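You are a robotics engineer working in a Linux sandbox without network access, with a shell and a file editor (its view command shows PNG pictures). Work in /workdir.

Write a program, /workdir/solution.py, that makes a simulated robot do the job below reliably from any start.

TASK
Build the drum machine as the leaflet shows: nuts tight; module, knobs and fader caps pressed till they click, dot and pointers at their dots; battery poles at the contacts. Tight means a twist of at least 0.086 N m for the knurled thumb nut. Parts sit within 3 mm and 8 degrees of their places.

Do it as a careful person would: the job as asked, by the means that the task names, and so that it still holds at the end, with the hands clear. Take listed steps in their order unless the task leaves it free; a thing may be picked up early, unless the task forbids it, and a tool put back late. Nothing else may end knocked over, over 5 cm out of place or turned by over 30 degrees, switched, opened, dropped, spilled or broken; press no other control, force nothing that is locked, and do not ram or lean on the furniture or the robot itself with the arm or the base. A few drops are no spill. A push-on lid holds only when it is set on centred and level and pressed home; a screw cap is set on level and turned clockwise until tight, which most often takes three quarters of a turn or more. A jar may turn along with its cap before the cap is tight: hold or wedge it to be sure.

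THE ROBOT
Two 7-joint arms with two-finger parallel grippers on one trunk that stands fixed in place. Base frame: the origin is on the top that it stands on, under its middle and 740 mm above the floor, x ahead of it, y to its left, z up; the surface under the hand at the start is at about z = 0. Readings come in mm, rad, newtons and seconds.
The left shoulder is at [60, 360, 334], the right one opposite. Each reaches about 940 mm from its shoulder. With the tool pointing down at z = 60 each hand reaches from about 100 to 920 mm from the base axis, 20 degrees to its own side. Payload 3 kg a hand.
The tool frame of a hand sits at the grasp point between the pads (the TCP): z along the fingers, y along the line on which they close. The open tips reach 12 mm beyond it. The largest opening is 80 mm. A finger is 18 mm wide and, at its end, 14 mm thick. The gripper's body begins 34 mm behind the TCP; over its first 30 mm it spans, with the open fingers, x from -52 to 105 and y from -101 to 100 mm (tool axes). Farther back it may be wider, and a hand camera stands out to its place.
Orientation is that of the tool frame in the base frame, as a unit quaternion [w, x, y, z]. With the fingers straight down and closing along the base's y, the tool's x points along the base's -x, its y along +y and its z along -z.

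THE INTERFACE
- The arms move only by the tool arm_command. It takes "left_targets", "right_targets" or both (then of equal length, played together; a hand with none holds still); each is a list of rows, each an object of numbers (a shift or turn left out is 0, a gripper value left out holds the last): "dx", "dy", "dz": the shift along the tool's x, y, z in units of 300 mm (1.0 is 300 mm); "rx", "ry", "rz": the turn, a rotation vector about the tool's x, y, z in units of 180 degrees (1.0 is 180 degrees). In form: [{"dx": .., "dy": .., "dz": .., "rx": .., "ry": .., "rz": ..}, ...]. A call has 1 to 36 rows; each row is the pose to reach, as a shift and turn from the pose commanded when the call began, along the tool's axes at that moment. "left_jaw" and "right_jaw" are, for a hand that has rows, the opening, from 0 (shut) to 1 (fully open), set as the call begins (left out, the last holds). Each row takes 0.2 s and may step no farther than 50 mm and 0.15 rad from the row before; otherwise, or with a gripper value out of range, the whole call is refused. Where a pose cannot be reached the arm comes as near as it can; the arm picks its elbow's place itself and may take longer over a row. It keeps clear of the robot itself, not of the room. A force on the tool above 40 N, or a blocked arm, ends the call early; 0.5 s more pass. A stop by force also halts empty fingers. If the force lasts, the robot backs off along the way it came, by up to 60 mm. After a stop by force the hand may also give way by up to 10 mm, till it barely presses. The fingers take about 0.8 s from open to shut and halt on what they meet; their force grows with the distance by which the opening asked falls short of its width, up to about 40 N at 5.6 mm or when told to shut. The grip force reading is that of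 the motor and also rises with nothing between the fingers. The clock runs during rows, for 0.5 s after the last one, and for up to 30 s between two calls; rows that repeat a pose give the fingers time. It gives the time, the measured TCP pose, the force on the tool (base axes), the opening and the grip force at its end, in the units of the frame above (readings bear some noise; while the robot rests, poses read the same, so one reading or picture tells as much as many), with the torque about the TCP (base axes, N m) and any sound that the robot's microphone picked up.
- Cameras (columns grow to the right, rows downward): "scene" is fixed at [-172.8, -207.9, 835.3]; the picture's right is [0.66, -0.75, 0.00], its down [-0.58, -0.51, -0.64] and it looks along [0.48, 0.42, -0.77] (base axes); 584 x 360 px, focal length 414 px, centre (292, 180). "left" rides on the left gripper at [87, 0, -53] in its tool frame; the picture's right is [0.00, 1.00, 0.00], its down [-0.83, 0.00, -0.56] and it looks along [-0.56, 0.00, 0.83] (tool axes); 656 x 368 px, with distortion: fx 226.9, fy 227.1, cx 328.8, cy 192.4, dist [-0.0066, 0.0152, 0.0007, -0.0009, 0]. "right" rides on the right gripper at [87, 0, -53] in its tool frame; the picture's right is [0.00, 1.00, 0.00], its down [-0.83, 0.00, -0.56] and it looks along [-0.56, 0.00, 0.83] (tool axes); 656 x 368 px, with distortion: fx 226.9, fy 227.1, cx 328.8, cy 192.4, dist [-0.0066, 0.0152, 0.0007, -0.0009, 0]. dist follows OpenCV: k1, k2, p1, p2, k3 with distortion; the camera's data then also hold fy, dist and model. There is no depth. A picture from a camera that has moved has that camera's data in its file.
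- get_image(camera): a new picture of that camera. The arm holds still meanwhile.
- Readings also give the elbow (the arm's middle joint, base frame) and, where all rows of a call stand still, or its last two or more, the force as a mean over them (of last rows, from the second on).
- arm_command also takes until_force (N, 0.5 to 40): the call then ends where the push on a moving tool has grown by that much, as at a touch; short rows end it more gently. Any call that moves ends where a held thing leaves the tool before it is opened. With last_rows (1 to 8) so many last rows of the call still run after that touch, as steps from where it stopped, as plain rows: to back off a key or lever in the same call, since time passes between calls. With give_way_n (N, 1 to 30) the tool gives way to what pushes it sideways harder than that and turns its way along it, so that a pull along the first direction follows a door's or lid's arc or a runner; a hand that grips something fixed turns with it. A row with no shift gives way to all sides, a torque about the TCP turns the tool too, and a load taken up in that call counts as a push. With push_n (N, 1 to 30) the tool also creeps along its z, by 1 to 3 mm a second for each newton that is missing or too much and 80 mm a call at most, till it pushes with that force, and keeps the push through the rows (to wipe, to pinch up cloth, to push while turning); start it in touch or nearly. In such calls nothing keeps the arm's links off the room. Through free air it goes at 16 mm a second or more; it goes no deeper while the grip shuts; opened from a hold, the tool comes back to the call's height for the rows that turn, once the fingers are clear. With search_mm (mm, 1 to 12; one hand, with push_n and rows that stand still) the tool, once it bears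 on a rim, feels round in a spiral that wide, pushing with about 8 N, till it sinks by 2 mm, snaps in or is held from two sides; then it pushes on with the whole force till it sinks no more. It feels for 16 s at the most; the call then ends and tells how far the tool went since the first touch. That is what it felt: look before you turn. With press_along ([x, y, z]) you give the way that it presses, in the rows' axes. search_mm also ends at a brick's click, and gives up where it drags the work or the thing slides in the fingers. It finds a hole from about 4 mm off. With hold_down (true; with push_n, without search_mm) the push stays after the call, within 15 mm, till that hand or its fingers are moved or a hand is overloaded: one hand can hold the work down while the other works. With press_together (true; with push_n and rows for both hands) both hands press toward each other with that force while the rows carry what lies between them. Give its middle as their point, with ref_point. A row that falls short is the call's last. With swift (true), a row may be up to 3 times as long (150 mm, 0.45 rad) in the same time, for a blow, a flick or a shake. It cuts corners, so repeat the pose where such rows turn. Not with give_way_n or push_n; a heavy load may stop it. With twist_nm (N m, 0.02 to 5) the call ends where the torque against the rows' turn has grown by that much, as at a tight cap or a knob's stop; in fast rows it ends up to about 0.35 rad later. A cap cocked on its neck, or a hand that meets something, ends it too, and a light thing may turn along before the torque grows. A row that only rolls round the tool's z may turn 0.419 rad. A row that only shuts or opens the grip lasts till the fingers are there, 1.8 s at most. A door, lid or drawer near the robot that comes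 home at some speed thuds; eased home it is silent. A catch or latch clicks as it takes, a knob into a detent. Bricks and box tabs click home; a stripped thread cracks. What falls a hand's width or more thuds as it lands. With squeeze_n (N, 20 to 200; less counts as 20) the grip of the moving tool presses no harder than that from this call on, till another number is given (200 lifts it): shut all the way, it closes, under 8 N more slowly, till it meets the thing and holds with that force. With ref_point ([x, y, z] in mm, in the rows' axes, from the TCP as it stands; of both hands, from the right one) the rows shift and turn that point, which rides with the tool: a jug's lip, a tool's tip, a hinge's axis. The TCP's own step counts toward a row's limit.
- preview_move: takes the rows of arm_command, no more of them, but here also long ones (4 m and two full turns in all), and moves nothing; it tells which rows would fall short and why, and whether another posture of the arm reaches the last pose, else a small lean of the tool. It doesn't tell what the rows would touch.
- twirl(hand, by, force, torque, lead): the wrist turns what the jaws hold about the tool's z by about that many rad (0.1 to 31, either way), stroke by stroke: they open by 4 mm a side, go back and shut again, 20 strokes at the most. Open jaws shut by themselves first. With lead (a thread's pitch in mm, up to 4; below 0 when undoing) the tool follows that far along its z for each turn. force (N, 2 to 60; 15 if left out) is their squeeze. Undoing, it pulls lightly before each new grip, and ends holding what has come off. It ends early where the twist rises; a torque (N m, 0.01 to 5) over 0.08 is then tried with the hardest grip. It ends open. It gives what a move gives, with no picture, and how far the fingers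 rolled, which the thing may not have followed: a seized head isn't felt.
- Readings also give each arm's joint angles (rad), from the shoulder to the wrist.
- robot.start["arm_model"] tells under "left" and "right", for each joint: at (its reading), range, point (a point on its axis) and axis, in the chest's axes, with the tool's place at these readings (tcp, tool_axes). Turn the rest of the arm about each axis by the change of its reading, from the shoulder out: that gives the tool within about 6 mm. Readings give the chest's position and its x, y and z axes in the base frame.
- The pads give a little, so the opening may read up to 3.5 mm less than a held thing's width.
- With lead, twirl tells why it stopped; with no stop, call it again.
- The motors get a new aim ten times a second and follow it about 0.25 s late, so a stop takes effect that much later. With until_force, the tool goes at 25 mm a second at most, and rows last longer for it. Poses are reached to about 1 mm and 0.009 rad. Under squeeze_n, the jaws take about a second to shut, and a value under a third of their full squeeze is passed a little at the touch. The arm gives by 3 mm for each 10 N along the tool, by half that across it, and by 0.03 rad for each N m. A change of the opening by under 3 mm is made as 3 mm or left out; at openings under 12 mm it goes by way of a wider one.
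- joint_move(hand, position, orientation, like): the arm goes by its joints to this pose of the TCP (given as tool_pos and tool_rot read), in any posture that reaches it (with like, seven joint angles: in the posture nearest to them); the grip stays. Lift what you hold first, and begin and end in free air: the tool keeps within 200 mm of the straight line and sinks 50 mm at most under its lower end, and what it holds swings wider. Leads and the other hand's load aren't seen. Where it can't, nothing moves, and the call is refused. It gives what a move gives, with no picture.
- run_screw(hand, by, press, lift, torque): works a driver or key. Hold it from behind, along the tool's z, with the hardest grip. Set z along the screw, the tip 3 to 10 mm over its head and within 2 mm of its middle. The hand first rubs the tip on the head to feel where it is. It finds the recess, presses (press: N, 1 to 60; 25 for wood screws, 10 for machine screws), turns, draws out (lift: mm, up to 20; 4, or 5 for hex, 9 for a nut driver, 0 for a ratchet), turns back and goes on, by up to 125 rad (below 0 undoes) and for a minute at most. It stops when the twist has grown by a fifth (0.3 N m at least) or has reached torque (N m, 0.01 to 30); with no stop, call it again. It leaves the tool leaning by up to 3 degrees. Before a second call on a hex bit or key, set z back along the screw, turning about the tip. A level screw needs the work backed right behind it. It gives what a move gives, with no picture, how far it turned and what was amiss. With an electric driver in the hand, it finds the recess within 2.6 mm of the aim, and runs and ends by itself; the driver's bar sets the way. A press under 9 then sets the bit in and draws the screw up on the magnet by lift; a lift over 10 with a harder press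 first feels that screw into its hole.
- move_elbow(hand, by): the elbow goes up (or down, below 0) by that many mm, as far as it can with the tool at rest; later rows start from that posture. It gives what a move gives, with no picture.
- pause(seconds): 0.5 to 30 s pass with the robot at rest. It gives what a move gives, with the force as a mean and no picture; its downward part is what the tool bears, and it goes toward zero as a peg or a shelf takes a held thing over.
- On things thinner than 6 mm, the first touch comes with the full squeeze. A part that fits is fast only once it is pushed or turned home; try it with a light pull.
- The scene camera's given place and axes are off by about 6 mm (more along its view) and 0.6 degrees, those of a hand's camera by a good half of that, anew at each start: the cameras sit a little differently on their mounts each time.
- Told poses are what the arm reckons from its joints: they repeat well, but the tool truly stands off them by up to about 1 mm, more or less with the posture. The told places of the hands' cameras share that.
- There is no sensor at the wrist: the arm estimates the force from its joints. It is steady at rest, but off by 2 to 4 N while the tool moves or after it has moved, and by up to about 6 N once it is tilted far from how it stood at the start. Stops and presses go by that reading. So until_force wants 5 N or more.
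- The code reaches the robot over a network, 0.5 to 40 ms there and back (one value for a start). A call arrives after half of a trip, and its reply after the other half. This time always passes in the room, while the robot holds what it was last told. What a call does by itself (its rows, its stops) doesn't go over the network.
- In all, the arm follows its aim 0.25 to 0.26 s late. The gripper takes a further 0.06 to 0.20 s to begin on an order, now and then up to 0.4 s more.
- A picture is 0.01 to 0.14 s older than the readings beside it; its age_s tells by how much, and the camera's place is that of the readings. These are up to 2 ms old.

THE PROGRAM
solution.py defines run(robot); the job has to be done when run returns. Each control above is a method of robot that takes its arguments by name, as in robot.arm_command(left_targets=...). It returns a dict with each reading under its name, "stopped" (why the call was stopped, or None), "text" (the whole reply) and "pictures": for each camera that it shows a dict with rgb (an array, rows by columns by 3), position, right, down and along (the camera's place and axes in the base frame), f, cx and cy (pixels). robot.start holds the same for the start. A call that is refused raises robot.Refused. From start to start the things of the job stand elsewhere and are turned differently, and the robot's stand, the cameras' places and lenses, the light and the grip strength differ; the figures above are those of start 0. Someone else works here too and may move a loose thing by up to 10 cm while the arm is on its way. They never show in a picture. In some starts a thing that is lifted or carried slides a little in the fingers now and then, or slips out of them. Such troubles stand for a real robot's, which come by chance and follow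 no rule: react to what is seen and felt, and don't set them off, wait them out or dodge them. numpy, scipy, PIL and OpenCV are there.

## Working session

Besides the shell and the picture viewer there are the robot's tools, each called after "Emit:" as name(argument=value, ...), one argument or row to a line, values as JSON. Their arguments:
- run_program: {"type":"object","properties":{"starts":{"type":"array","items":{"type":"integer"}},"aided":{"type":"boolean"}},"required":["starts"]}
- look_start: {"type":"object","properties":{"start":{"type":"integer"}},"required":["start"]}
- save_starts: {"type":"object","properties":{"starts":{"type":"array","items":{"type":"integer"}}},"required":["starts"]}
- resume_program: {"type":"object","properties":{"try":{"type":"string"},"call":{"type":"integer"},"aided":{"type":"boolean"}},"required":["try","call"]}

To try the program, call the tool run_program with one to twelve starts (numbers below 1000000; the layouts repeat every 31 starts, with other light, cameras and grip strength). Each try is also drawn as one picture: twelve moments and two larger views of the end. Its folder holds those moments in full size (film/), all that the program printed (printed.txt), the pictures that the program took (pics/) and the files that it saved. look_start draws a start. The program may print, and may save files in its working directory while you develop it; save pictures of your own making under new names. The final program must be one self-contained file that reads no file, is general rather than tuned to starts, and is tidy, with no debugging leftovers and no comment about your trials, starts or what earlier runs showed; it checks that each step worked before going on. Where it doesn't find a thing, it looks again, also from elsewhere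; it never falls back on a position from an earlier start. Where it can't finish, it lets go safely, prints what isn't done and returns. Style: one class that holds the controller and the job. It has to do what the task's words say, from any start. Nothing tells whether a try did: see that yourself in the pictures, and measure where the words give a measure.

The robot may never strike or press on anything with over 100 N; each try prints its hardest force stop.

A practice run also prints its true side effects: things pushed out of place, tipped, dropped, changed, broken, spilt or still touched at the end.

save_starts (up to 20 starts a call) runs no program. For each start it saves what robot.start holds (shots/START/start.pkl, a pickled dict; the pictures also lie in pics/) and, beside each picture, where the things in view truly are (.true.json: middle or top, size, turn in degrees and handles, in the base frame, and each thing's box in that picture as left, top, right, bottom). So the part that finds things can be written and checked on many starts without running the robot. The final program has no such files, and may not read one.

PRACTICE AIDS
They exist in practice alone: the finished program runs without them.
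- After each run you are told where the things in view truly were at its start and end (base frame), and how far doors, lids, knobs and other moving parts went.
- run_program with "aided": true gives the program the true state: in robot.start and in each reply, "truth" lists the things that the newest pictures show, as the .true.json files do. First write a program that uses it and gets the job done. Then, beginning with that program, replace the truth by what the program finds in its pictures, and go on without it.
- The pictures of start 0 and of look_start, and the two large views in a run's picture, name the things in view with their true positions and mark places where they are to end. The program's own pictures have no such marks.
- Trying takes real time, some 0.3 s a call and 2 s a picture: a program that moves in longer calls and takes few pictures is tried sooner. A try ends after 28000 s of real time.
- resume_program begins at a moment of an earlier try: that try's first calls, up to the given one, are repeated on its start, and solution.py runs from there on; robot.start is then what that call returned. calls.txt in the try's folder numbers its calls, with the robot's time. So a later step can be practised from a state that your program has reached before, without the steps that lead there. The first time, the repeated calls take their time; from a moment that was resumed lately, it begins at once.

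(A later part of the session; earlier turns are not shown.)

```bash
cd /workdir; cat src/00_head.py src/10_geom.py src/20_kin.py src/25_room.py
```

```text
"""Builds the drum machine kit with two arms, from their cameras and force readings alone.

Lengths are in mm, joint angles in rad and yaws in degrees. A pose is a 4x4 matrix in the base
frame. The case's frame lies on the table under its middle, with x along the row of knobs and y
toward them; a part's frame lies under its middle and is parallel to the case's once it is fitted.
"""
from contextlib import suppress
from itertools import product
from types import SimpleNamespace

import cv2
import numpy as np
from scipy import ndimage
from scipy.optimize import least_squares
from scipy.sparse.csgraph import shortest_path
from scipy.spatial.transform import Rotation

HANDS = ("left", "right")
POINTING_DOWN = np.diag([-1.0, 1.0, -1.0, 1.0])
ON_TABLE = np.eye(6)[[0, 1, 5]]     # the twists that a standing thing can make
TIP = 12.0          # finger tips beyond the tool's origin
FINGER = 14.0       # thickness of a finger at its end
FULL_OPENING = 80.0
CAMERA = np.array([87.0, 0.0, -53.0])
GAMMA = 2.2         # of the pictures
SURVEY_HEIGHT = 440.0
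SURVEY_SPOTS = {"left": [(230, 650), (440, 640), (650, 520), (650, 190), (400, 270), (170, 160)],
                "right": [(170, -140), (390, -60), (650, -120), (650, -430), (440, -400), (270, -520)]}

ROOM_GAP = 2.5      # least room to other things where a hand works
WAY_GAP = 15.0      # and on its way there
ROBOT_GAP = 20.0    # least room to the robot's own body
SWING_GAP = 55.0    # and what a move by the joints needs
GRIP_ROOM = 6.0     # between each open finger and the part that it is to take
CARRY_HEIGHT = 75.0     # of a carried part's foot: over all of the kit
LOW_CARRY_HEIGHT = 62.0     # close to its own shoulder, a hand cannot lift higher
SURE = 0.45         # the share of a model's edges that a picture has to show
UPRIGHT = 0.72      # and that of a small part's top, if it stands the right way up
FLIP = 8.0          # the cost of a posture with the wrist turned over; an easy one costs about 1
ATTEMPTS = 14       # at each step of the job

# The arm stretched upright, from the shoulder: elbow, wrist from the elbow, tool from the wrist.
UPPER_ARM = np.array([82.5, 0.0, 316.0])
FOREARM = np.array([-82.5, 0.0, 384.0])
WRIST = np.array([-88.0, 0.0, 207.0])

# Spheres that cover an arm and its hand, as (link, x, y, z, radius). Link 2 is placed from the
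# shoulder, 3 from the elbow, 4 and 5 from the wrist and 6 is the tool's frame.
ARM_SPHERES = np.array(
    [(0, 0, y, 0, 58) for y in (-62, 62)] + [(2, 0, 0, z, 60) for z in (110, 210)]
    + [(2, 82, y, 316, 58) for y in (-50, 50)] + [(3, -82, 0, z, 58) for z in (80, 150)]
    + [(4, 0, 55, -120, 42), (4, 0, 62, -10, 52), (5, 0, 0, 0, 52)]
    + [(6, 0, 0, -240, 48), (6, 0, 0, -185, 48), (6, 0, 0, -130, 53)] + [(6, 0, y, -66, 32) for y in (-72, -36, 0, 36, 72)]
    + [(6, 0, y, z, 16) for y in (-87, 87) for z in (-48, -85)]
    + [(6, -32, 0, -65, 22), (6, 55, 0, -70, 20), (6, 92, 0, -66, 21)], float)
# Those of a shut finger, as (x, y, z, radius) in the tool's frame.
FINGER_SPHERES = np.array([(-4, 7, 5, 7.5), (4, 7, 5, 7.5), (0, 9, -7, 10), (0, 14, -22, 14)], float)
# The camera's post between the arms.
POST_SPHERES = np.array([(0, 0, 0, 53), (0, 0, 40, 46)]
                        + [(x, y, 91, 16) for x in range(-123, 58, 18) for y in (-14, 14)]
                        + [(-0.255 * z, 0, 100 + z, 22) for z in range(0, 900, 30)], float)

# The map of the room: its corner, cell size and extent, and the heights at which it is carved.
MAP_CORNER = np.array([-100.0, -1000.0])
MAP_CELL = 5.0
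MAP_SHAPE = (200, 420)
MAP_LEVELS = np.r_[0:130:10, 140:300:20].astype(float)
LEAFLET_LEAN = 27.0

# The kit, in the case's frame.
SWITCHES = [(x, y) for y in (-18.0, -64.0) for x in (-43.0, 0.0, 43.0)]
STUDS = [(-92.0, 75.0), (92.0, -75.0), (92.0, 75.0), (-92.0, -75.0)]
SHAFTS = [(x, 68.0) for x in (-54.0, -18.0, 18.0, 54.0)]
STEMS = [(-87.0, -13.0), (87.0, 12.0)]
SOCKET = (46.0, 29.0)
HOLDER = (-31.5, 29.0)
HANDLE = (0.0, 29.0)

# The job in the leaflet's order: each part's kind and colour, and where its foot is to be.
STEPS = [SimpleNamespace(kind=kind, colour=colour, seat=(*place, height)) for kind, colours, places, height in [
    ("module", ["purple"], [SOCKET], 17.2),
    ("battery", ["orange"], [HOLDER], 18.0),
    ("pad", ["blue", "yellow", "red", "red", "blue", "yellow"], SWITCHES, 28.0),
    ("plate", ["cream"], [(0.0, 0.0)], 36.0),
    ("nut", ["yellow"] * 4, STUDS, 39.0),
    ("knob", ["black", "teal", "black", "teal"], SHAFTS, 40.0),
    ("cap", ["orange"] * 2, STEMS, 40.0)] for colour, place in zip(colours, places)]

# How the parts are handled. tips: height of the finger tips over the foot. grips: yaws of the tool
# on the part. turn: degrees by which the part may sit turned. entry, rest: height of the foot where
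# the part meets its seat, and where it is let go or pressed. push: newtons that make it click.
# free: by how much the jaws open to let go of it.
HANDLING = {kind: SimpleNamespace(tips=tips, grips=grips, turn=turn, entry=entry, rest=rest, push=push, free=free)
            for kind, tips, grips, turn, entry, rest, push, free in [
                ("module", 7.5, (0, 180), 360, 24.0, 18.2, 24, 5.0),
                ("battery", 10.0, (0, 180), 360, 28.0, 18.0, 0, 3.8),
                ("pad", 11.0, (0, 90, 180, 270), 90, 36.0, 32.5, 0, 5.0),
                ("plate", 5.5, (0, 180), 360, 52.0, 36.0, 0, 8.0),
                ("nut", 3.0, range(0, 360, 30), 30, 47.0, 43.5, 0, 9.0),
                ("knob", 5.0, (35, 50, 130, 145, 215, 230, 310, 325), 360, 52.0, 41.3, 24, 6.0),
                ("cap", 3.0, (0, 90, 180, 270), 180, 49.0, 40.9, 14, 8.0)]}
FREE_RUN = 2400.0       # degrees that a nut may run down its stud before it bears
NUT_TORQUE = 0.13       # N m, half as much again as a tight nut needs
PITCH = 0.8

LEANS = (-28, -20, -12, 0, 15, 30, 48)   # of the tool, to take a part that is hard to get at or to tip one over

# Solids as (length, width, foot, top, x, y, radius of the edges); a width of 0 makes a cylinder.
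# Of the case, only the cheeks are fitted to pictures; "works" is all of it, for the fingers.
SOLIDS = {
    "pad": [(30.0, 30.0, 0.0, 17.6, 0, 0, 1.5), (34.0, 34.0, 0.0, 2.5, 0, 0, 0.3)],
    "nut": [(17.4, 0, 0.0, 12.0, 0, 0, 1.0)],
    "knob": [(18.3, 0, 0.0, 16.8, 0, 0, 1.0)],
    "cap": [(20.0, 13.0, 0.0, 14.0, 0, 0, 1.0)],
    "module": [(39.7, 17.6, 5.5, 15.1, 0, 0, 0.7)],
    "battery": [(45.6, 25.6, 0.0, 17.1, 2.6, 0, 2.0)],
    "plate": [(207.7, 179.9, 0.0, 3.1, 0, 0, 0.0), (55.8, 17.8, 3.1, 17.7, *HANDLE, 0.0)],
    "case": [(11.6, 185.5, 0.0, 38.7, x, 0, 1.5) for x in (-111.2, 111.2)],
    "works": [(length, width, 0.0, top, x, y, 0.0) for length, width, top, places in [
        (234, 186, 13, [(0, 0)]), (12, 186, 39, [(-111, 0), (111, 0)]), (234, 6, 36, [(0, -90), (0, 90)]),
        (131, 88, 28, [(0, -43.5)]), (16, 16, 31, SWITCHES), (56, 33, 25, [HOLDER]), (38, 18, 22, [SOCKET]),
        (10, 72, 33, [(-87, 0), (87, 0)]), (3, 6, 49, STEMS), (15, 0, 31, SHAFTS), (6, 0, 52, SHAFTS),
        (7, 0, 47, STUDS)] for x, y in places],
}
# Colours beside the table's own, as (least hue, greatest hue, least saturation); see _tint.
COLOURS = {"red": (-12, 14, 0.7), "orange": (-55, 10, 0.3), "yellow": (-88, -51, 0.27), "blue": (95, 135, 0.35),
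           "teal": (140, 181, 0.22), "purple": (45, 80, 0.33), "cream": (5, 55, 0.1)}
SHADOW_CAST = np.array([0.33, -0.94])   # the way in which the table's red and blue shift in shadows
# The small parts: how many there are of each, and by how many degrees each can turn and look the same.
STOCK = {("module", "purple"): 1, ("battery", "orange"): 1, ("pad", "red"): 2, ("pad", "blue"): 2,
         ("pad", "yellow"): 2, ("nut", "yellow"): 4, ("knob", "black"): 2, ("knob", "teal"): 2, ("cap", "orange"): 2}
SYMMETRY = {"pad": 90, "cap": 180, "module": 180, "battery": 180, "nut": 0, "knob": 0}
# The marks on the parts' tops, as (length, width, x, y, z), with the colour channel that shows
# each best and whether it is brighter (1) or darker (-1) there than the part.
MARKS = {kind: SimpleNamespace(shape=shape, channel=channel, sign=sign) for kind, shape, channel, sign in [
    ("module", (8.2, 0, -13.0, 0.0, 15.1), 1, 1),
    ("battery", (9.0, 23.0, -14.9, 0.0, 17.1), 0, -1),
    ("nut", (5.0, 0, 0.0, 0.0, 12.0), 0, -1),
    ("knob", (2.8, 10.0, 0.0, 5.0, 17.2), 0, 1),
    ("cap", (18.4, 2.0, 0.0, 0.0, 14.1), 2, 1)]}
BATTERY_LENGTH = 48.4   # with its poles
# The case with all that it may come to hold.
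BULK = {"case": [(234.0, 186.0, 0.0, 39.0, 0, 0, 0.0), (202.0, 168.0, 39.0, 54.0, 0, 0, 0.0),
                 (127.0, 19.0, 54.0, 57.0, 0, 68.0, 0.0)]}


class DrumMachineBuilder:
    """The controller of the two arms and the assembly job."""

    class Trouble(Exception):
        """A step did not work out."""

    def __init__(self, robot):
        self.robot = robot
        self.state = robot.start
        self.arms = {hand: self._read_arm(hand) for hand in HANDS}
        self.aim = {hand: self._tool(hand) for hand in HANDS}
        self.mount = {camera: np.zeros(6) for camera in (*HANDS, "scene")}
        self.held = dict.fromkeys(HANDS)
        self.lost = None
        self.barred = []
        self.leeway = 0.0
        self.gauged = None
        self.parked = set()
        self.clicked = False
        self.placed = None
        self.shaken = False
        self.run = 0.0
        self.misgivings = 0
        self.table_tint = {}
        self.case = None
        self.loose = []
        self.done = []
        self.wall = 700.0
        self.solid = np.ones((len(MAP_LEVELS), *MAP_SHAPE), bool)
        self.distances = np.zeros(self.solid.shape, np.float32)

    # ------------------------------------------------------------------ geometry

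    @staticmethod
    def _pose(x=0.0, y=0.0, z=0.0, yaw=0.0, pitch=0.0):
        pose = np.eye(4)
        pose[:3, :3] = Rotation.from_euler("ZY", [yaw, pitch], degrees=True).as_matrix()
        pose[:3, 3] = x, y, z
        return pose

    @classmethod
    def _down(cls, x, y, z, yaw=0.0, pitch=0.0):
        """A tool pose with the fingers down; at yaw 0 the camera is on the side of -x."""
        return cls._pose(x, y, z, yaw, pitch) @ POINTING_DOWN

    @staticmethod
    def _shifted(pose, x=0.0, y=0.0, z=0.0):
        pose = pose.copy()
        pose[:3, 3] += x, y, z
        return pose

    @staticmethod
    def _twisted(pose, twist):
        """The pose shifted by twist[:3] and turned about its origin by twist[3:] (degrees)."""
        pose = pose.copy()
        pose[:3, :3] = cv2.Rodrigues(np.radians(twist[3:6]))[0] @ pose[:3, :3]
        pose[:3, 3] += twist[:3]
        return pose

    @staticmethod
    def _between(start, end):
        """The twist, in base axes, that takes one pose to another."""
        turn = Rotation.from_matrix(end[:3, :3] @ start[:3, :3].T).as_rotvec(degrees=True)
        return np.r_[end[:3, 3] - start[:3, 3], turn]

    @staticmethod
    def _apply(pose, points):
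        return np.asarray(points, float) @ pose[:3, :3].T + pose[:3, 3]

    @staticmethod
    def _yaw(pose):
        return np.degrees(np.arctan2(-pose[0, 1], pose[1, 1]))

    @staticmethod
    def _ring(length, width, x=0.0, y=0.0, z=0.0):
        """Corners of a level rectangle, or of a circle if the width is 0, anticlockwise."""
        if width:
            flat = np.array([[1, -1], [1, 1], [-1, 1], [-1, -1]]) * [length / 2, width / 2]
        else:
            angles = np.linspace(0, 2 * np.pi, 24, endpoint=False)
            flat = np.c_[np.cos(angles), np.sin(angles)] * length / 2
        return np.c_[flat + [x, y], np.full(len(flat), z)]

    @classmethod
    def _corners(cls, *solids):
        return np.vstack([cls._ring(length, width, x, y, z)
                          for length, width, foot, top, x, y, _ in solids for z in (foot, top)])

    @staticmethod
    def _along(ring, spacing, margin=0.0):
        """Points on a closed polygon with their directions, as rows of six numbers."""
        rows = []
        for start, end in zip(ring, np.roll(ring, -1, axis=0)):
            length = np.linalg.norm(end - start)
            count = max(1, int((length - 2 * margin) / spacing))
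            steps = margin + (np.arange(count) + 0.5) * (length - 2 * margin) / count
            way = (end - start) / length
            rows.append(np.c_[start + steps[:, None] * way, np.tile(way, (count, 1))])
        return np.vstack(rows)

    # ------------------------------------------------------------------ kinematics

    def _read_arm(self, hand):
        """Shoulder, joint ranges and the signs that mirror this arm into a common convention."""
        model = self.robot.start["arm_model"][hand]
        mirror = np.sign(model["axis"][0][2])
        signs = np.array([mirror, 1, mirror, 1, mirror, 1, mirror])
        shoulder = np.array(model["point"][1]) + [0, 0, self.robot.start["chest position"][2]]
        return SimpleNamespace(shoulder=shoulder, signs=signs, side=np.sign(shoulder[1]),
                               limits=np.sort(np.array(model["range"]) * signs[:, None]))

    def _joints(self, hand):
        return np.array(self.state[hand + "_joint angles"]) * self.arms[hand].signs

    def _tool(self, hand):
        w, x, y, z = self.state[hand + "_tool_rot"]
        pose = np.eye(4)
        pose[:3, :3] = Rotation.from_quat([x, y, z, w]).as_matrix()
        pose[:3, 3] = self.state[hand + "_tool_pos"]
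        return pose

    @staticmethod
    def _turns(axis, angles):
        """Rotation matrices about y or z, one for each angle."""
        cos, sin = np.cos(angles), np.sin(angles)
        zero, one = np.zeros_like(cos), np.ones_like(cos)
        rows = ([cos, -sin, zero, sin, cos, zero, zero, zero, one] if axis == "z"
                else [cos, zero, sin, zero, one, zero, -sin, zero, cos])
        return np.stack(rows, -1).reshape(-1, 3, 3)

    def _chain(self, hand, joints):
        """Link rotations, elbow, wrist and tool poses for rows of joint angles."""
        joints = np.atleast_2d(joints)
        links, turn = [], np.eye(3)
        for axis, angles in zip("zyzyzyz", joints.T):
            turn = turn @ self._turns(axis, angles)
            links.append(turn)
        elbow = self.arms[hand].shoulder + links[2] @ UPPER_ARM
        wrist = elbow + links[3] @ FOREARM
        tool = np.tile(np.eye(4), (len(joints), 1, 1))
        tool[:, :3, :3], tool[:, :3, 3] = links[6], wrist + links[5] @ WRIST
        return SimpleNamespace(links=links, elbow=elbow, wrist=wrist, tool=tool)

    def _solve(self, hand, pose):
        """All postures that reach a pose, in closed form for a sweep of the last joint."""
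        arm = self.arms[hand]
        q7 = np.tile(np.arange(*arm.limits[6], 0.02), 2)
        branch = np.repeat([1, -1], len(q7) // 2)
        link6 = pose[:3, :3] @ self._turns("z", -q7)
        back = arm.shoulder - pose[:3, 3] + link6 @ WRIST
        upper, fore = np.linalg.norm(UPPER_ARM), np.linalg.norm(FOREARM)
        straight = np.arctan2(*UPPER_ARM[::2]) - np.arctan2(*FOREARM[::2])
        with np.errstate(invalid="ignore"):
            q4 = straight + np.arccos(((back ** 2).sum(1) - upper ** 2 - fore ** 2) / (2 * upper * fore))
            seen4 = -(self._turns("y", -q4) @ UPPER_ARM + FOREARM)
            seen6 = np.einsum("nji,nj->ni", link6, back)
            q6 = (branch * np.arccos(seen4[:, 2] / np.hypot(seen6[:, 0], seen6[:, 2]))
                  - np.arctan2(seen6[:, 0], seen6[:, 2]))
        seen5 = np.einsum("nij,nj->ni", self._turns("y", q6), seen6)
        q5 = np.arctan2(0.0, seen4[:, 0]) - np.arctan2(seen5[:, 1], seen5[:, 0])
        link3 = link6 @ self._turns("y", -q6) @ self._turns("z", -q5) @ self._turns("y", -q4)
        found = []
        for lean in (1, -1):
            q1 = np.arctan2(lean * link3[:, 1, 2], lean * link3[:, 0, 2])
            q2 = lean * np.arccos(np.clip(link3[:, 2, 2], -1, 1))
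            q3 = np.arctan2(lean * link3[:, 2, 1], -lean * link3[:, 2, 0])
            found.append(np.c_[q1, q2, q3, q4, q5, q6, q7])
        found = np.vstack(found)
        found[:, :6] = (found[:, :6] + np.pi) % (2 * np.pi) - np.pi
        return found[((found >= arm.limits[:, 0]) & (found <= arm.limits[:, 1])).all(1)]

    def _strain(self, hand, joints):
        """How awkward postures are: twisted, with the elbow low, or near a joint's end."""
        limits = self.arms[hand].limits
        slack = np.minimum(joints - limits[:, 0], limits[:, 1] - joints)
        slack[:, 3] = np.minimum(2 * slack[:, 3], joints[:, 3] - 0.45)
        sideways = np.abs(self._chain(hand, joints).links[3][:, 2, 1])
        return (0.3 * np.abs(joints[:, 2]) + 0.5 * np.abs(joints[:, 4]) + 4 * sideways ** 2
                + 40 * (np.maximum(0.25 - slack, 0) ** 2).sum(1))

    # ------------------------------------------------------------------ room to move in

    def _spheres(self, hand, joints, opening=FULL_OPENING, load=None):
        """Middles and radii of the spheres that cover an arm, its fingers and points of a load."""
        chain = self._chain(hand, joints)
        fingers = FINGER_SPHERES + [0, opening / 2, 0, 0]
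        extra = [fingers, fingers * [1, -1, 1, 1]] + ([] if load is None else [np.c_[load, np.ones(len(load))]])
        model = np.vstack([ARM_SPHERES, np.insert(np.vstack(extra), 0, 6, axis=1)])
        link = model[:, 0].astype(int)
        shoulder = np.broadcast_to(self.arms[hand].shoulder, chain.elbow.shape)
        origins = np.stack([shoulder] * 3 + [chain.elbow, chain.wrist, chain.wrist, chain.tool[:, :3, 3]], 1)
        turns = np.stack(chain.links, 1)
        return origins[:, link] + np.einsum("nsij,sj->nsi", turns[:, link], model[:, 1:4]), model[:, 4]

    def _base_spheres(self, hand):
        x, y, _ = self.arms[hand].shoulder
        return np.array([(x - 75, y, 40, 85), (x, y, 20, 78), (x, y, 60, 81), (x, y, 100, 81), (x, y, 140, 81),
                         (x, y, 180, 80), (x, y, 240, 64), (x, y, 300, 62)], float)

    @staticmethod
    def _gap(middles, radii, others):
        """For each row of spheres, the least distance to some other spheres."""
        squares = ((middles ** 2).sum(2)[..., None] - 2 * middles @ others[:, :3].T + (others[:, :3] ** 2).sum(1))
        return (np.sqrt(np.maximum(squares, 0)) - radii[:, None] - others[:, 3]).min((1, 2))

    def _robot_gap(self, hand, middles, radii, other_joints=None):
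        """How far an arm stays from the other one and from its own base."""
        other = self._other(hand)
        theirs, sizes = self._spheres(other, self._joints(other) if other_joints is None else other_joints)
        rest = np.vstack([np.c_[theirs[0], sizes], self._base_spheres(other)])
        own = np.vstack([self._base_spheres(hand)] + [np.c_[middles[:1, :2].mean(1), [[62.0]]]])
        upper = np.linalg.norm(middles[:, 8:, None] - middles[:, None, :3], axis=3) - radii[8:, None] - radii[:3]
        return np.minimum.reduce([self._gap(middles, radii, rest), self._gap(middles[:, 8:], radii[8:], own),
                                  upper.min((1, 2))])

    def _room_gap(self, middles, radii, ignore=()):
        """How far spheres stay from the wall, the post, what the map holds and the things of the kit."""
        gap = np.minimum((self.wall - middles[..., 0] - radii).min(1), self._gap(middles, radii, POST_SPHERES))
        cells = np.round((middles[..., :2] - MAP_CORNER) / MAP_CELL).astype(int)
        cells = np.clip(cells, 0, np.array(MAP_SHAPE) - 1)
        above = np.maximum(middles[..., 2] - MAP_LEVELS[:, None, None] - 10, 0)
        mapped = np.hypot(self.distances[:, cells[..., 0], cells[..., 1]], above).min(0)
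        gap = np.minimum(gap, (mapped - radii).min(1) + self.leeway)
        low = middles[..., 2].min(0) - radii < 110
        if low.any():
            for thing in self._things():
                if not any(thing is other for other in ignore):
                    gap = np.minimum(gap, (self._distance(thing, middles[:, low]) - radii[low]).min(1))
        return gap

    def _gaps(self, hand, joints, opening, load=None, ignore=(), other_joints=None):
        """For rows of joint angles, how far an arm stays from the robot and the room, and each sphere from the table."""
        middles, radii = self._spheres(hand, joints, opening, load)
        return (self._robot_gap(hand, middles, radii, other_joints), self._room_gap(middles[:, 4:], radii[4:], ignore),
                middles[..., 2] - radii)

    def _distance(self, thing, points):
        """Distances of points from a thing, below zero inside it."""
        local = (points - thing.pose[:3, 3]) @ thing.pose[:3, :3]
        least = np.inf
        for length, width, foot, top, x, y, _ in BULK.get(thing.kind, SOLIDS[thing.kind]):
            off = np.abs(local - [x, y, (foot + top) / 2])
            if not width:
                off[..., 0], off[..., 1] = np.linalg.norm(off[..., :2], axis=-1), -length
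            out = off - [length / 2, width / 2, (top - foot) / 2]
            least = np.minimum(least, np.linalg.norm(np.maximum(out, 0), axis=-1) + np.minimum(out.max(-1), 0))
        return least

    def _things(self):
        return self.loose + ([self.case] if self.case else [])

    @staticmethod
    def _other(hand):
        return HANDS[hand == "left"]
```

```bash
cd /workdir; cat src/30_motion.py src/35_travel.py src/50_survey.py
```

```text
    # ------------------------------------------------------------------ moves

    def _call(self, control, **arguments):
        try:
            self.state = getattr(self.robot, control)(**arguments)
        except self.robot.Refused as refusal:
            raise self.Trouble(f"{control} was refused: {refusal}") from refusal
        self.clicked |= any(sound in self.state["text"].partition("heard:")[2] for sound in ("snap", "click"))
        for hand, held in self.held.items():
            if held and (self.state[hand + "_width"] < held.width - 5 or "left the tool" in str(self.state["stopped"])):
                self.held[hand], self.lost = None, SimpleNamespace(thing=held.thing, hand=hand)
                self.shaken = True
                raise self.Trouble(f"the {held.thing.kind} slipped out of the fingers")
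        return self.state

    def _play(self, hand, poses, opening=None, **options):
        """Takes a hand through poses in one call, and keeps track of the pose last commanded."""
        start = self.aim[hand]
        rows = []
        for pose in poses:
            twist = self._between(start, pose).reshape(2, 3) @ start[:3, :3] / [[300.0], [180.0]]
            rows.append(dict(zip(("dx", "dy", "dz", "rx", "ry", "rz"), twist.ravel().tolist())))
        options[hand + "_targets"] = rows
        if opening is not None:
            options[hand + "_jaw"] = float(np.clip(opening / FULL_OPENING, 0, 1))
        reply = self._call("arm_command", **options)
        cut = reply["stopped"] or "push_n" in options or "out of reach" in reply["text"]
        self.aim[hand] = self._tool(hand) if cut else poses[-1]
        return reply

    def _line(self, hand, *corners, step=40.0, rest=1, **options):
        """Moves a hand straight from pose to pose, by so many mm a row, and rests at the last for some rows."""
        poses = []
        for start, end in zip((self.aim[hand], *corners), corners):
            twist = self._between(start, end)
            count = int(np.ceil(max(np.linalg.norm(twist[:3]) / step, np.linalg.norm(twist[3:]) / 7.5, 1)))
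            poses += [self._twisted(start, twist * row / count) for row in range(1, count + 1)]
        return self._play(hand, poses + poses[-1:] * rest, **options)

    def _align(self, hand, pose):
        """Brings a hand level with a pose more closely than one move does, by coming in anew where it is off."""
        for _ in range(8):
            miss = self._between(self._tool(hand), pose)[:2]
            off = np.abs(miss) > 0.25
            if not off.any():
                return
            aim = self._shifted(self.aim[hand], *(0.4 * miss * off))
            self._play(hand, [self._shifted(aim, *(-3.0 * np.sign(miss) * off)), aim, aim])

    def _jaws(self, hand, opening, **options):
        self._play(hand, [self.aim[hand]], opening, **options)
        return self.state[hand + "_width"]

    def _swing(self, hand, pose, joints):
        """Goes by the joints to a pose, in the posture given; tells whether the robot took that on."""
        x, y, z, w = Rotation.from_matrix(pose[:3, :3]).as_quat().tolist()
        try:
            reply = self._call("joint_move", hand=hand, position=pose[:3, 3].tolist(), orientation=[w, x, y, z],
                               like=(joints * self.arms[hand].signs).tolist())
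        except self.Trouble:
            if self.lost:
                raise
            return False
        self.aim[hand] = self._tool(hand) if reply["stopped"] else pose
        return True

    # ------------------------------------------------------------------ postures and routes

    def _reach(self, hand, poses, opening=FULL_OPENING, load=None, ignore=(), other_joints=None, near=None):
        """The best posture in which a hand can go straight through some poses, or None.

        It is given for the last pose, with a cost for strain, tight room and the way from near.
        """
        if any(goal.hand == hand and (np.abs(self._between(goal.pose, poses[-1])) < [25] * 3 + [10] * 3).all()
               for goal in self.barred):
            return None
        joints = self._solve(hand, poses[0])
        joints = joints[(np.abs(joints[:, 2]) < 1.8) & (joints[:, 1] > -0.9)]
        if not len(joints):
            return None
        joints = joints[np.argsort(self._strain(hand, joints))]
        joints = np.vstack([joints[:2], joints[2::4]])[:60]
        cost = FLIP * (np.abs(joints[:, 4]) > 1.5)
        for index, pose in enumerate(poses):
            if index:
                options = self._solve(hand, pose)
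                if not len(options):
                    return None
                apart = np.abs(joints[:, None] - options).sum(2)
                joints, cost = options[apart.argmin(1)], np.where(apart.min(1) < 1.3, cost, np.inf)
            robot, room, heights = self._gaps(hand, joints, opening, load, ignore, other_joints)
            room = np.minimum(room, heights[:, :len(ARM_SPHERES)].min(1) - 2)
            cost += (self._strain(hand, joints) + 4 * np.maximum(1 - robot / (SWING_GAP + 20), 0) ** 2
                     + 3 * np.maximum(1 - room / 15, 0) ** 2 + 0.3 * np.maximum(ROBOT_GAP + 14 - robot, 0)) / len(poses)
            cost[(robot < ROBOT_GAP) | (room < ROOM_GAP)] = np.inf
            if not np.isfinite(cost).any():
                return None
        if near is not None:
            cost += 0.08 * np.abs(joints - near).sum(1)
        return SimpleNamespace(cost=cost.min(), joints=joints[cost.argmin()], pose=poses[-1], hand=hand)

    @staticmethod
    def _cheapest(options):
        return min((option for option in options if option), key=lambda option: option.cost, default=None)

    def _carried(self, hand):
        """The hand's opening, and points in its frame that outline what it holds."""
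        held = self.held[hand]
        return self.state[hand + "_width"], held and self._outline(held.thing.kind, held.pose)

    def _outline(self, kind, pose):
        rings = [self._ring(length, width or length, x, y, z)
                 for length, width, foot, top, x, y, _ in SOLIDS[kind] for z in ((foot,) if kind == "plate" else (foot, top))]
        return self._apply(pose, np.vstack([self._along(ring, 25.0)[:, :3] for ring in rings] + rings))

    def _leg(self, hand, start, end):
        """The least gaps, to the robot and to the room, on the straight way between two postures."""
        ends = self._chain(hand, [start, end]).tool[:, :3, 3]
        count = int(max(np.abs(end - start).max() / 0.07, np.linalg.norm(ends[1] - ends[0]) / 14, 1)) + 2
        joints = np.linspace(start, end, count)
        robot, room, heights = (gaps.min() for gaps in self._gaps(hand, joints, *self._carried(hand)))
        tools = self._chain(hand, joints).tool
        astray = np.linalg.norm(tools[:, :3, 3] - np.linspace(*ends, count), axis=1).max()
        tame = astray < 150 and tools[:, 2, 3].min() > ends[:, 2].min() - 30 and tools[:, 2, 2].max() < -0.6
        tame &= robot > SWING_GAP or abs(end[4] - start[4]) < 0.9
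        return SimpleNamespace(robot=robot, room=min(room, heights - 5), tame=tame, tools=tools)

    def _stopovers(self, hand, start, end, count):
        """Postures with the tool down, scattered along the way between two others."""
        random = np.random.default_rng(count)
        ends = self._chain(hand, [start, end]).tool[:, :2, 3]
        found = []
        for share in np.clip(random.uniform(-0.25, 1.25, count), 0, 1):
            scatter = random.uniform(0, count / 200)
            joints = start + share * (end - start)
            tool = self._chain(hand, joints).tool[0]
            place = tool[:2, 3] + random.uniform() * ([1 - share, share] @ ends - tool[:2, 3])
            x, y, yaw = [*place, self._yaw(tool)] + scatter * random.normal(0, [130, 130, 40])
            height = max(tool[2, 3], 2 * CARRY_HEIGHT * random.uniform(0.6, 1.0)) + 300 * random.uniform() ** 2
            found += self._nearest(hand, self._down(x, y, min(height, 600), yaw), joints + scatter * random.normal(0, 0.4, 7))
        return found

    def _nearest(self, hand, pose, joints):
        """The posture for a pose that is most like another, in a list that is empty if there is none."""
        options = self._solve(hand, pose)
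        return list(options[np.argsort(np.abs(options - joints).sum(1) + 0.3 * self._strain(hand, options))[:1]])

    def _exits(self, hand, joints):
        """Postures a little way off from one, and those by which a wrist that is turned over turns back."""
        tool = self._chain(hand, joints).tool[0]
        found = [near for x, y, z in product((-70, 0, 70), (-70, 0, 70), (0, 45))
                 for near in self._nearest(hand, self._shifted(tool, x, y, z), joints)]
        if abs(joints[4]) > 1.2:
            toward = np.arctan2(*(tool[:2, 3] - self.arms[hand].shoulder[:2])[::-1])
            middle = self.arms[hand].limits[6].mean()
            found += [(toward + turn, 0.1, 0.0, 2.5, np.sign(joints[4]) * 2.75 * share, 0.54 - 1.08 * share,
                       last + (middle - last) * (1 - share) / 2)
                      for turn in (-1.0, -0.5, 0.0, 0.5, 1.0) for share in (0.0, 0.5, 1.0) for last in (joints[6], middle)]
        return found

    def _roomy(self, hand, postures):
        """Those of some postures that have room about them."""
        postures = np.reshape(postures, (-1, 7))
        robot, room, _ = self._gaps(hand, postures, *self._carried(hand))
        return postures[(robot > ROBOT_GAP + 15) & (room > WAY_GAP)]

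    def _route(self, hand, goal):
        """The quickest chain of postures to a goal whose legs are all clear, as (posture, leg)."""
        start = self._joints(hand)
        ends = [self._leg(hand, joints, joints) for joints in (start, goal)]
        nodes = np.array([start, goal])
        legs = {}
        for count, longest in ((0, np.inf), (50, np.inf), (200, 1.5), (300, 1.2)):
            if count:
                exits = self._exits(hand, start) + self._exits(hand, goal) if len(nodes) == 2 else []
                nodes = np.vstack([nodes, self._roomy(hand, exits + self._stopovers(hand, start, goal, count))])
            places = self._chain(hand, nodes).tool[:, :3, 3]
            spans = np.abs(nodes[:, None] - nodes).max(2)
            costs = 1.0 + spans + 0.002 * np.linalg.norm(places[:, None] - places, axis=2)
            costs[(spans > longest) | (np.abs(nodes[:, None, 4] - nodes[:, 4]) > (1.6 if count else 3.5))] = np.inf
            for _ in range(1 + count):
                before = shortest_path(costs, indices=0, return_predecessors=True)[1]
                if before[1] < 0:
                    break
                chain = [1]
                while chain[0]:
                    chain.insert(0, before[chain[0]])
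                pairs = list(zip(chain, chain[1:]))
                for pair in pairs:
                    leg = legs[pair] = legs.get(pair) or self._leg(hand, *nodes[list(pair)])
                    tight = [ends[node] for node in pair if node < 2]
                    if (not leg.tame or leg.room < min([WAY_GAP] + [end.room - 1.5 for end in tight])
                            or leg.robot < min([ROBOT_GAP + 12] + [end.robot - 3 for end in tight])):
                        costs[pair] = np.inf
                if all(np.isfinite(costs[pair]) for pair in pairs):
                    return [(nodes[pair[1]], legs[pair]) for pair in pairs]
        raise self.Trouble(f"the {hand} hand has no clear way")

    def _travel(self, goal):
        """Takes a hand to a goal as _reach gives it: by the joints, or by rows close to the robot."""
        hand = goal.hand
        try:
            route = self._route(hand, goal.joints)
            self.parked.discard(hand)
            for joints, leg in route:
                pose = goal.pose if joints is route[-1][0] else leg.tools[-1]
                if leg.robot < SWING_GAP or not self._swing(hand, pose, joints):
                    self._follow(hand, [*leg.tools[1:-1], pose])
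                self._expect_at(hand, pose)
        except self.Trouble:
            self.barred += [] if self.lost else [goal]
            raise

    def _follow(self, hand, poses):
        """Goes by rows along a dense trail of poses."""
        rows = [self.aim[hand]]
        for pose, after in zip(poses, poses[1:]):
            step = self._between(rows[-1], after)
            if np.linalg.norm(step[:3]) > 40 or np.linalg.norm(step[3:]) > 8:
                rows.append(pose)
        rows.append(poses[-1])
        rows = [self._twisted(start, self._between(start, end) * share) for start, end in zip(rows, rows[1:])
                for share in ((0.5, 1.0) if np.linalg.norm(self._between(start, end)[3:]) > 8 else (1.0,))]
        for first in range(0, len(rows), 18):
            if self._play(hand, rows[first:first + 18])["stopped"]:
                return

    def _expect_at(self, hand, pose):
        miss = self._between(self._tool(hand), pose)
        if self.state["stopped"] or np.linalg.norm(miss[:3]) > 6 or np.linalg.norm(miss[3:]) > 4:
            raise self.Trouble(f"the {hand} hand did not arrive: {self.state['stopped'] or 'it fell short'}")

    def _rest_posture(self, hand, point):
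        """A posture up and out of the way, with the shoulder's slim side turned to a point."""
        arm = self.arms[hand]
        toward = np.arctan2(*(point[:2] - arm.shoulder[:2])[::-1])
        turn = arm.side * np.clip(arm.side * toward, -1.7, 0.3)
        outward = arm.side * 0.95 - turn
        return np.array([turn, -0.12, outward, 1.1, 0.0, 2.04 + 0.12 * np.cos(outward), 0.0])

    def _park(self, hand, point):
        if hand in self.parked and np.linalg.norm(point[:2] - self.arms[hand].shoulder[:2]) > 480:
            return
        joints = self._rest_posture(hand, point)
        if np.abs(joints - self._joints(hand)).max() > 0.15:
            self._travel(SimpleNamespace(hand=hand, joints=joints, pose=self._chain(hand, joints).tool[0]))
        self.parked.add(hand)

    def _look(self, hand, x, y, height=SURVEY_HEIGHT):
        """A picture from about straight above a point, or None if the camera cannot get there."""
        poses = [self._down(0, 0, 0, yaw, pitch) for yaw in range(0, 360, 30) for pitch in (30, 10)]
        poses = [self._shifted(pose, *([x, y, height] - pose[:3, :3] @ CAMERA)) for pose in poses]
        for pitched in (poses[::2], poses[1::2]):
            goal = self._cheapest(self._reach(hand, [pose], *self._carried(hand), near=self._joints(hand))
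                                  for pose in pitched)
            if goal:
                self._travel(goal)
                return self._snap(hand)
        return None

    # ------------------------------------------------------------------ survey

    def _rise(self):
        """Takes both hands from where they start to a height that clears all that stands about."""
        for hand in HANDS:
            x, _, z = self.aim[hand][:3, 3]
            self._line(hand, self._shifted(self.aim[hand], x=min(0, 590 - x), z=max(0, 370 - z)), rest=0)

    def _take_over(self, hand, point):
        """Gets the other arm out of the way of work at a point."""
        self._park(self._other(hand), point)

    def _survey(self):
        """Maps the room, finds the kit and calibrates both cameras."""
        self._rise()
        views = []
        for hand in HANDS:
            self._take_over(hand, np.array([320.0, 60.0]))
            views += filter(None, [self._look(hand, x, y) for x, y in SURVEY_SPOTS[hand]])
        self.case = self._find_large("case", views)
        if not self.case:
            raise self.Trouble("the case is not to be seen")
        self._carve(views)
        for hand in reversed(HANDS):
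            self._calibrate(hand, [view for view in views if view.camera == hand])
        self.loose = list(filter(None, [self._find_large("plate", views)]))
        for part in self._parts_in(views):
            if sum(self._sort(part) == self._sort(other) for other in self.loose) < STOCK[self._sort(part)]:
                self.loose.append(part)
        self.solid[:] = True
        self._carve(views)

    def _calibrate(self, hand, views):
        """Finds how a hand's camera sits on its mount, from several sides of the empty case."""
        far = [self._case_shots(view)[0] for view in views if self._showing(view, self.case.pose) > 0.4]
        near = [self._case_shots(view)[0] for view in self._circle([hand], self.case.pose, 2)]
        rough = self._fit(far or near, self.case.pose, ON_TABLE, (7, 5, 3, 2), np.zeros(6))
        fit = self._fit(far + near, rough.pose, ON_TABLE, (12, 8, 6, 4, 3, 2, 2), rough.mount)
        if fit.share < 0.5:
            raise self.Trouble(f"the {hand} camera's pictures of the case do not agree")
        self.case.pose, self.mount[hand] = fit.pose, fit.mount

    def _circle(self, hands, pose, count):
        """Close pictures of a place on the table, from sides that lie far apart."""
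        goals = []
        for hand, yaw, (x, y) in product(hands, range(0, 360, 45), [(0, 0), (60, 0), (-60, 0), (0, 50), (0, -50)]):
            goal = self._reach(hand, [pose @ self._down(x, y, 115, yaw)], near=self._joints(hand),
                               other_joints=self._rest_posture(self._other(hand), pose[:3, 3]))
            if goal:
                goal.cost += np.hypot(x, y) / 100 + 2 * (hand in self.parked)
                goals.append(goal)
        if not goals:
            raise self.Trouble("no camera can get close enough")
        views = []
        for _ in range(count):
            goal = self._cheapest(goals)
            views.append(self._view_from(goal))
            for other in goals:
                other.cost += 1.5 * (1 + goal.pose[:3, 0] @ other.pose[:3, 0]) ** 2 + 2 * (other.hand != goal.hand)
        return views

    def _view_from(self, goal):
        """Takes a hand to a goal and gives its camera's picture from there, once it is at rest."""
        self._take_over(goal.hand, goal.pose[:3, 3])
        self._travel(goal)
        self._play(goal.hand, [self.aim[goal.hand]])
        return self._snap(goal.hand)
```

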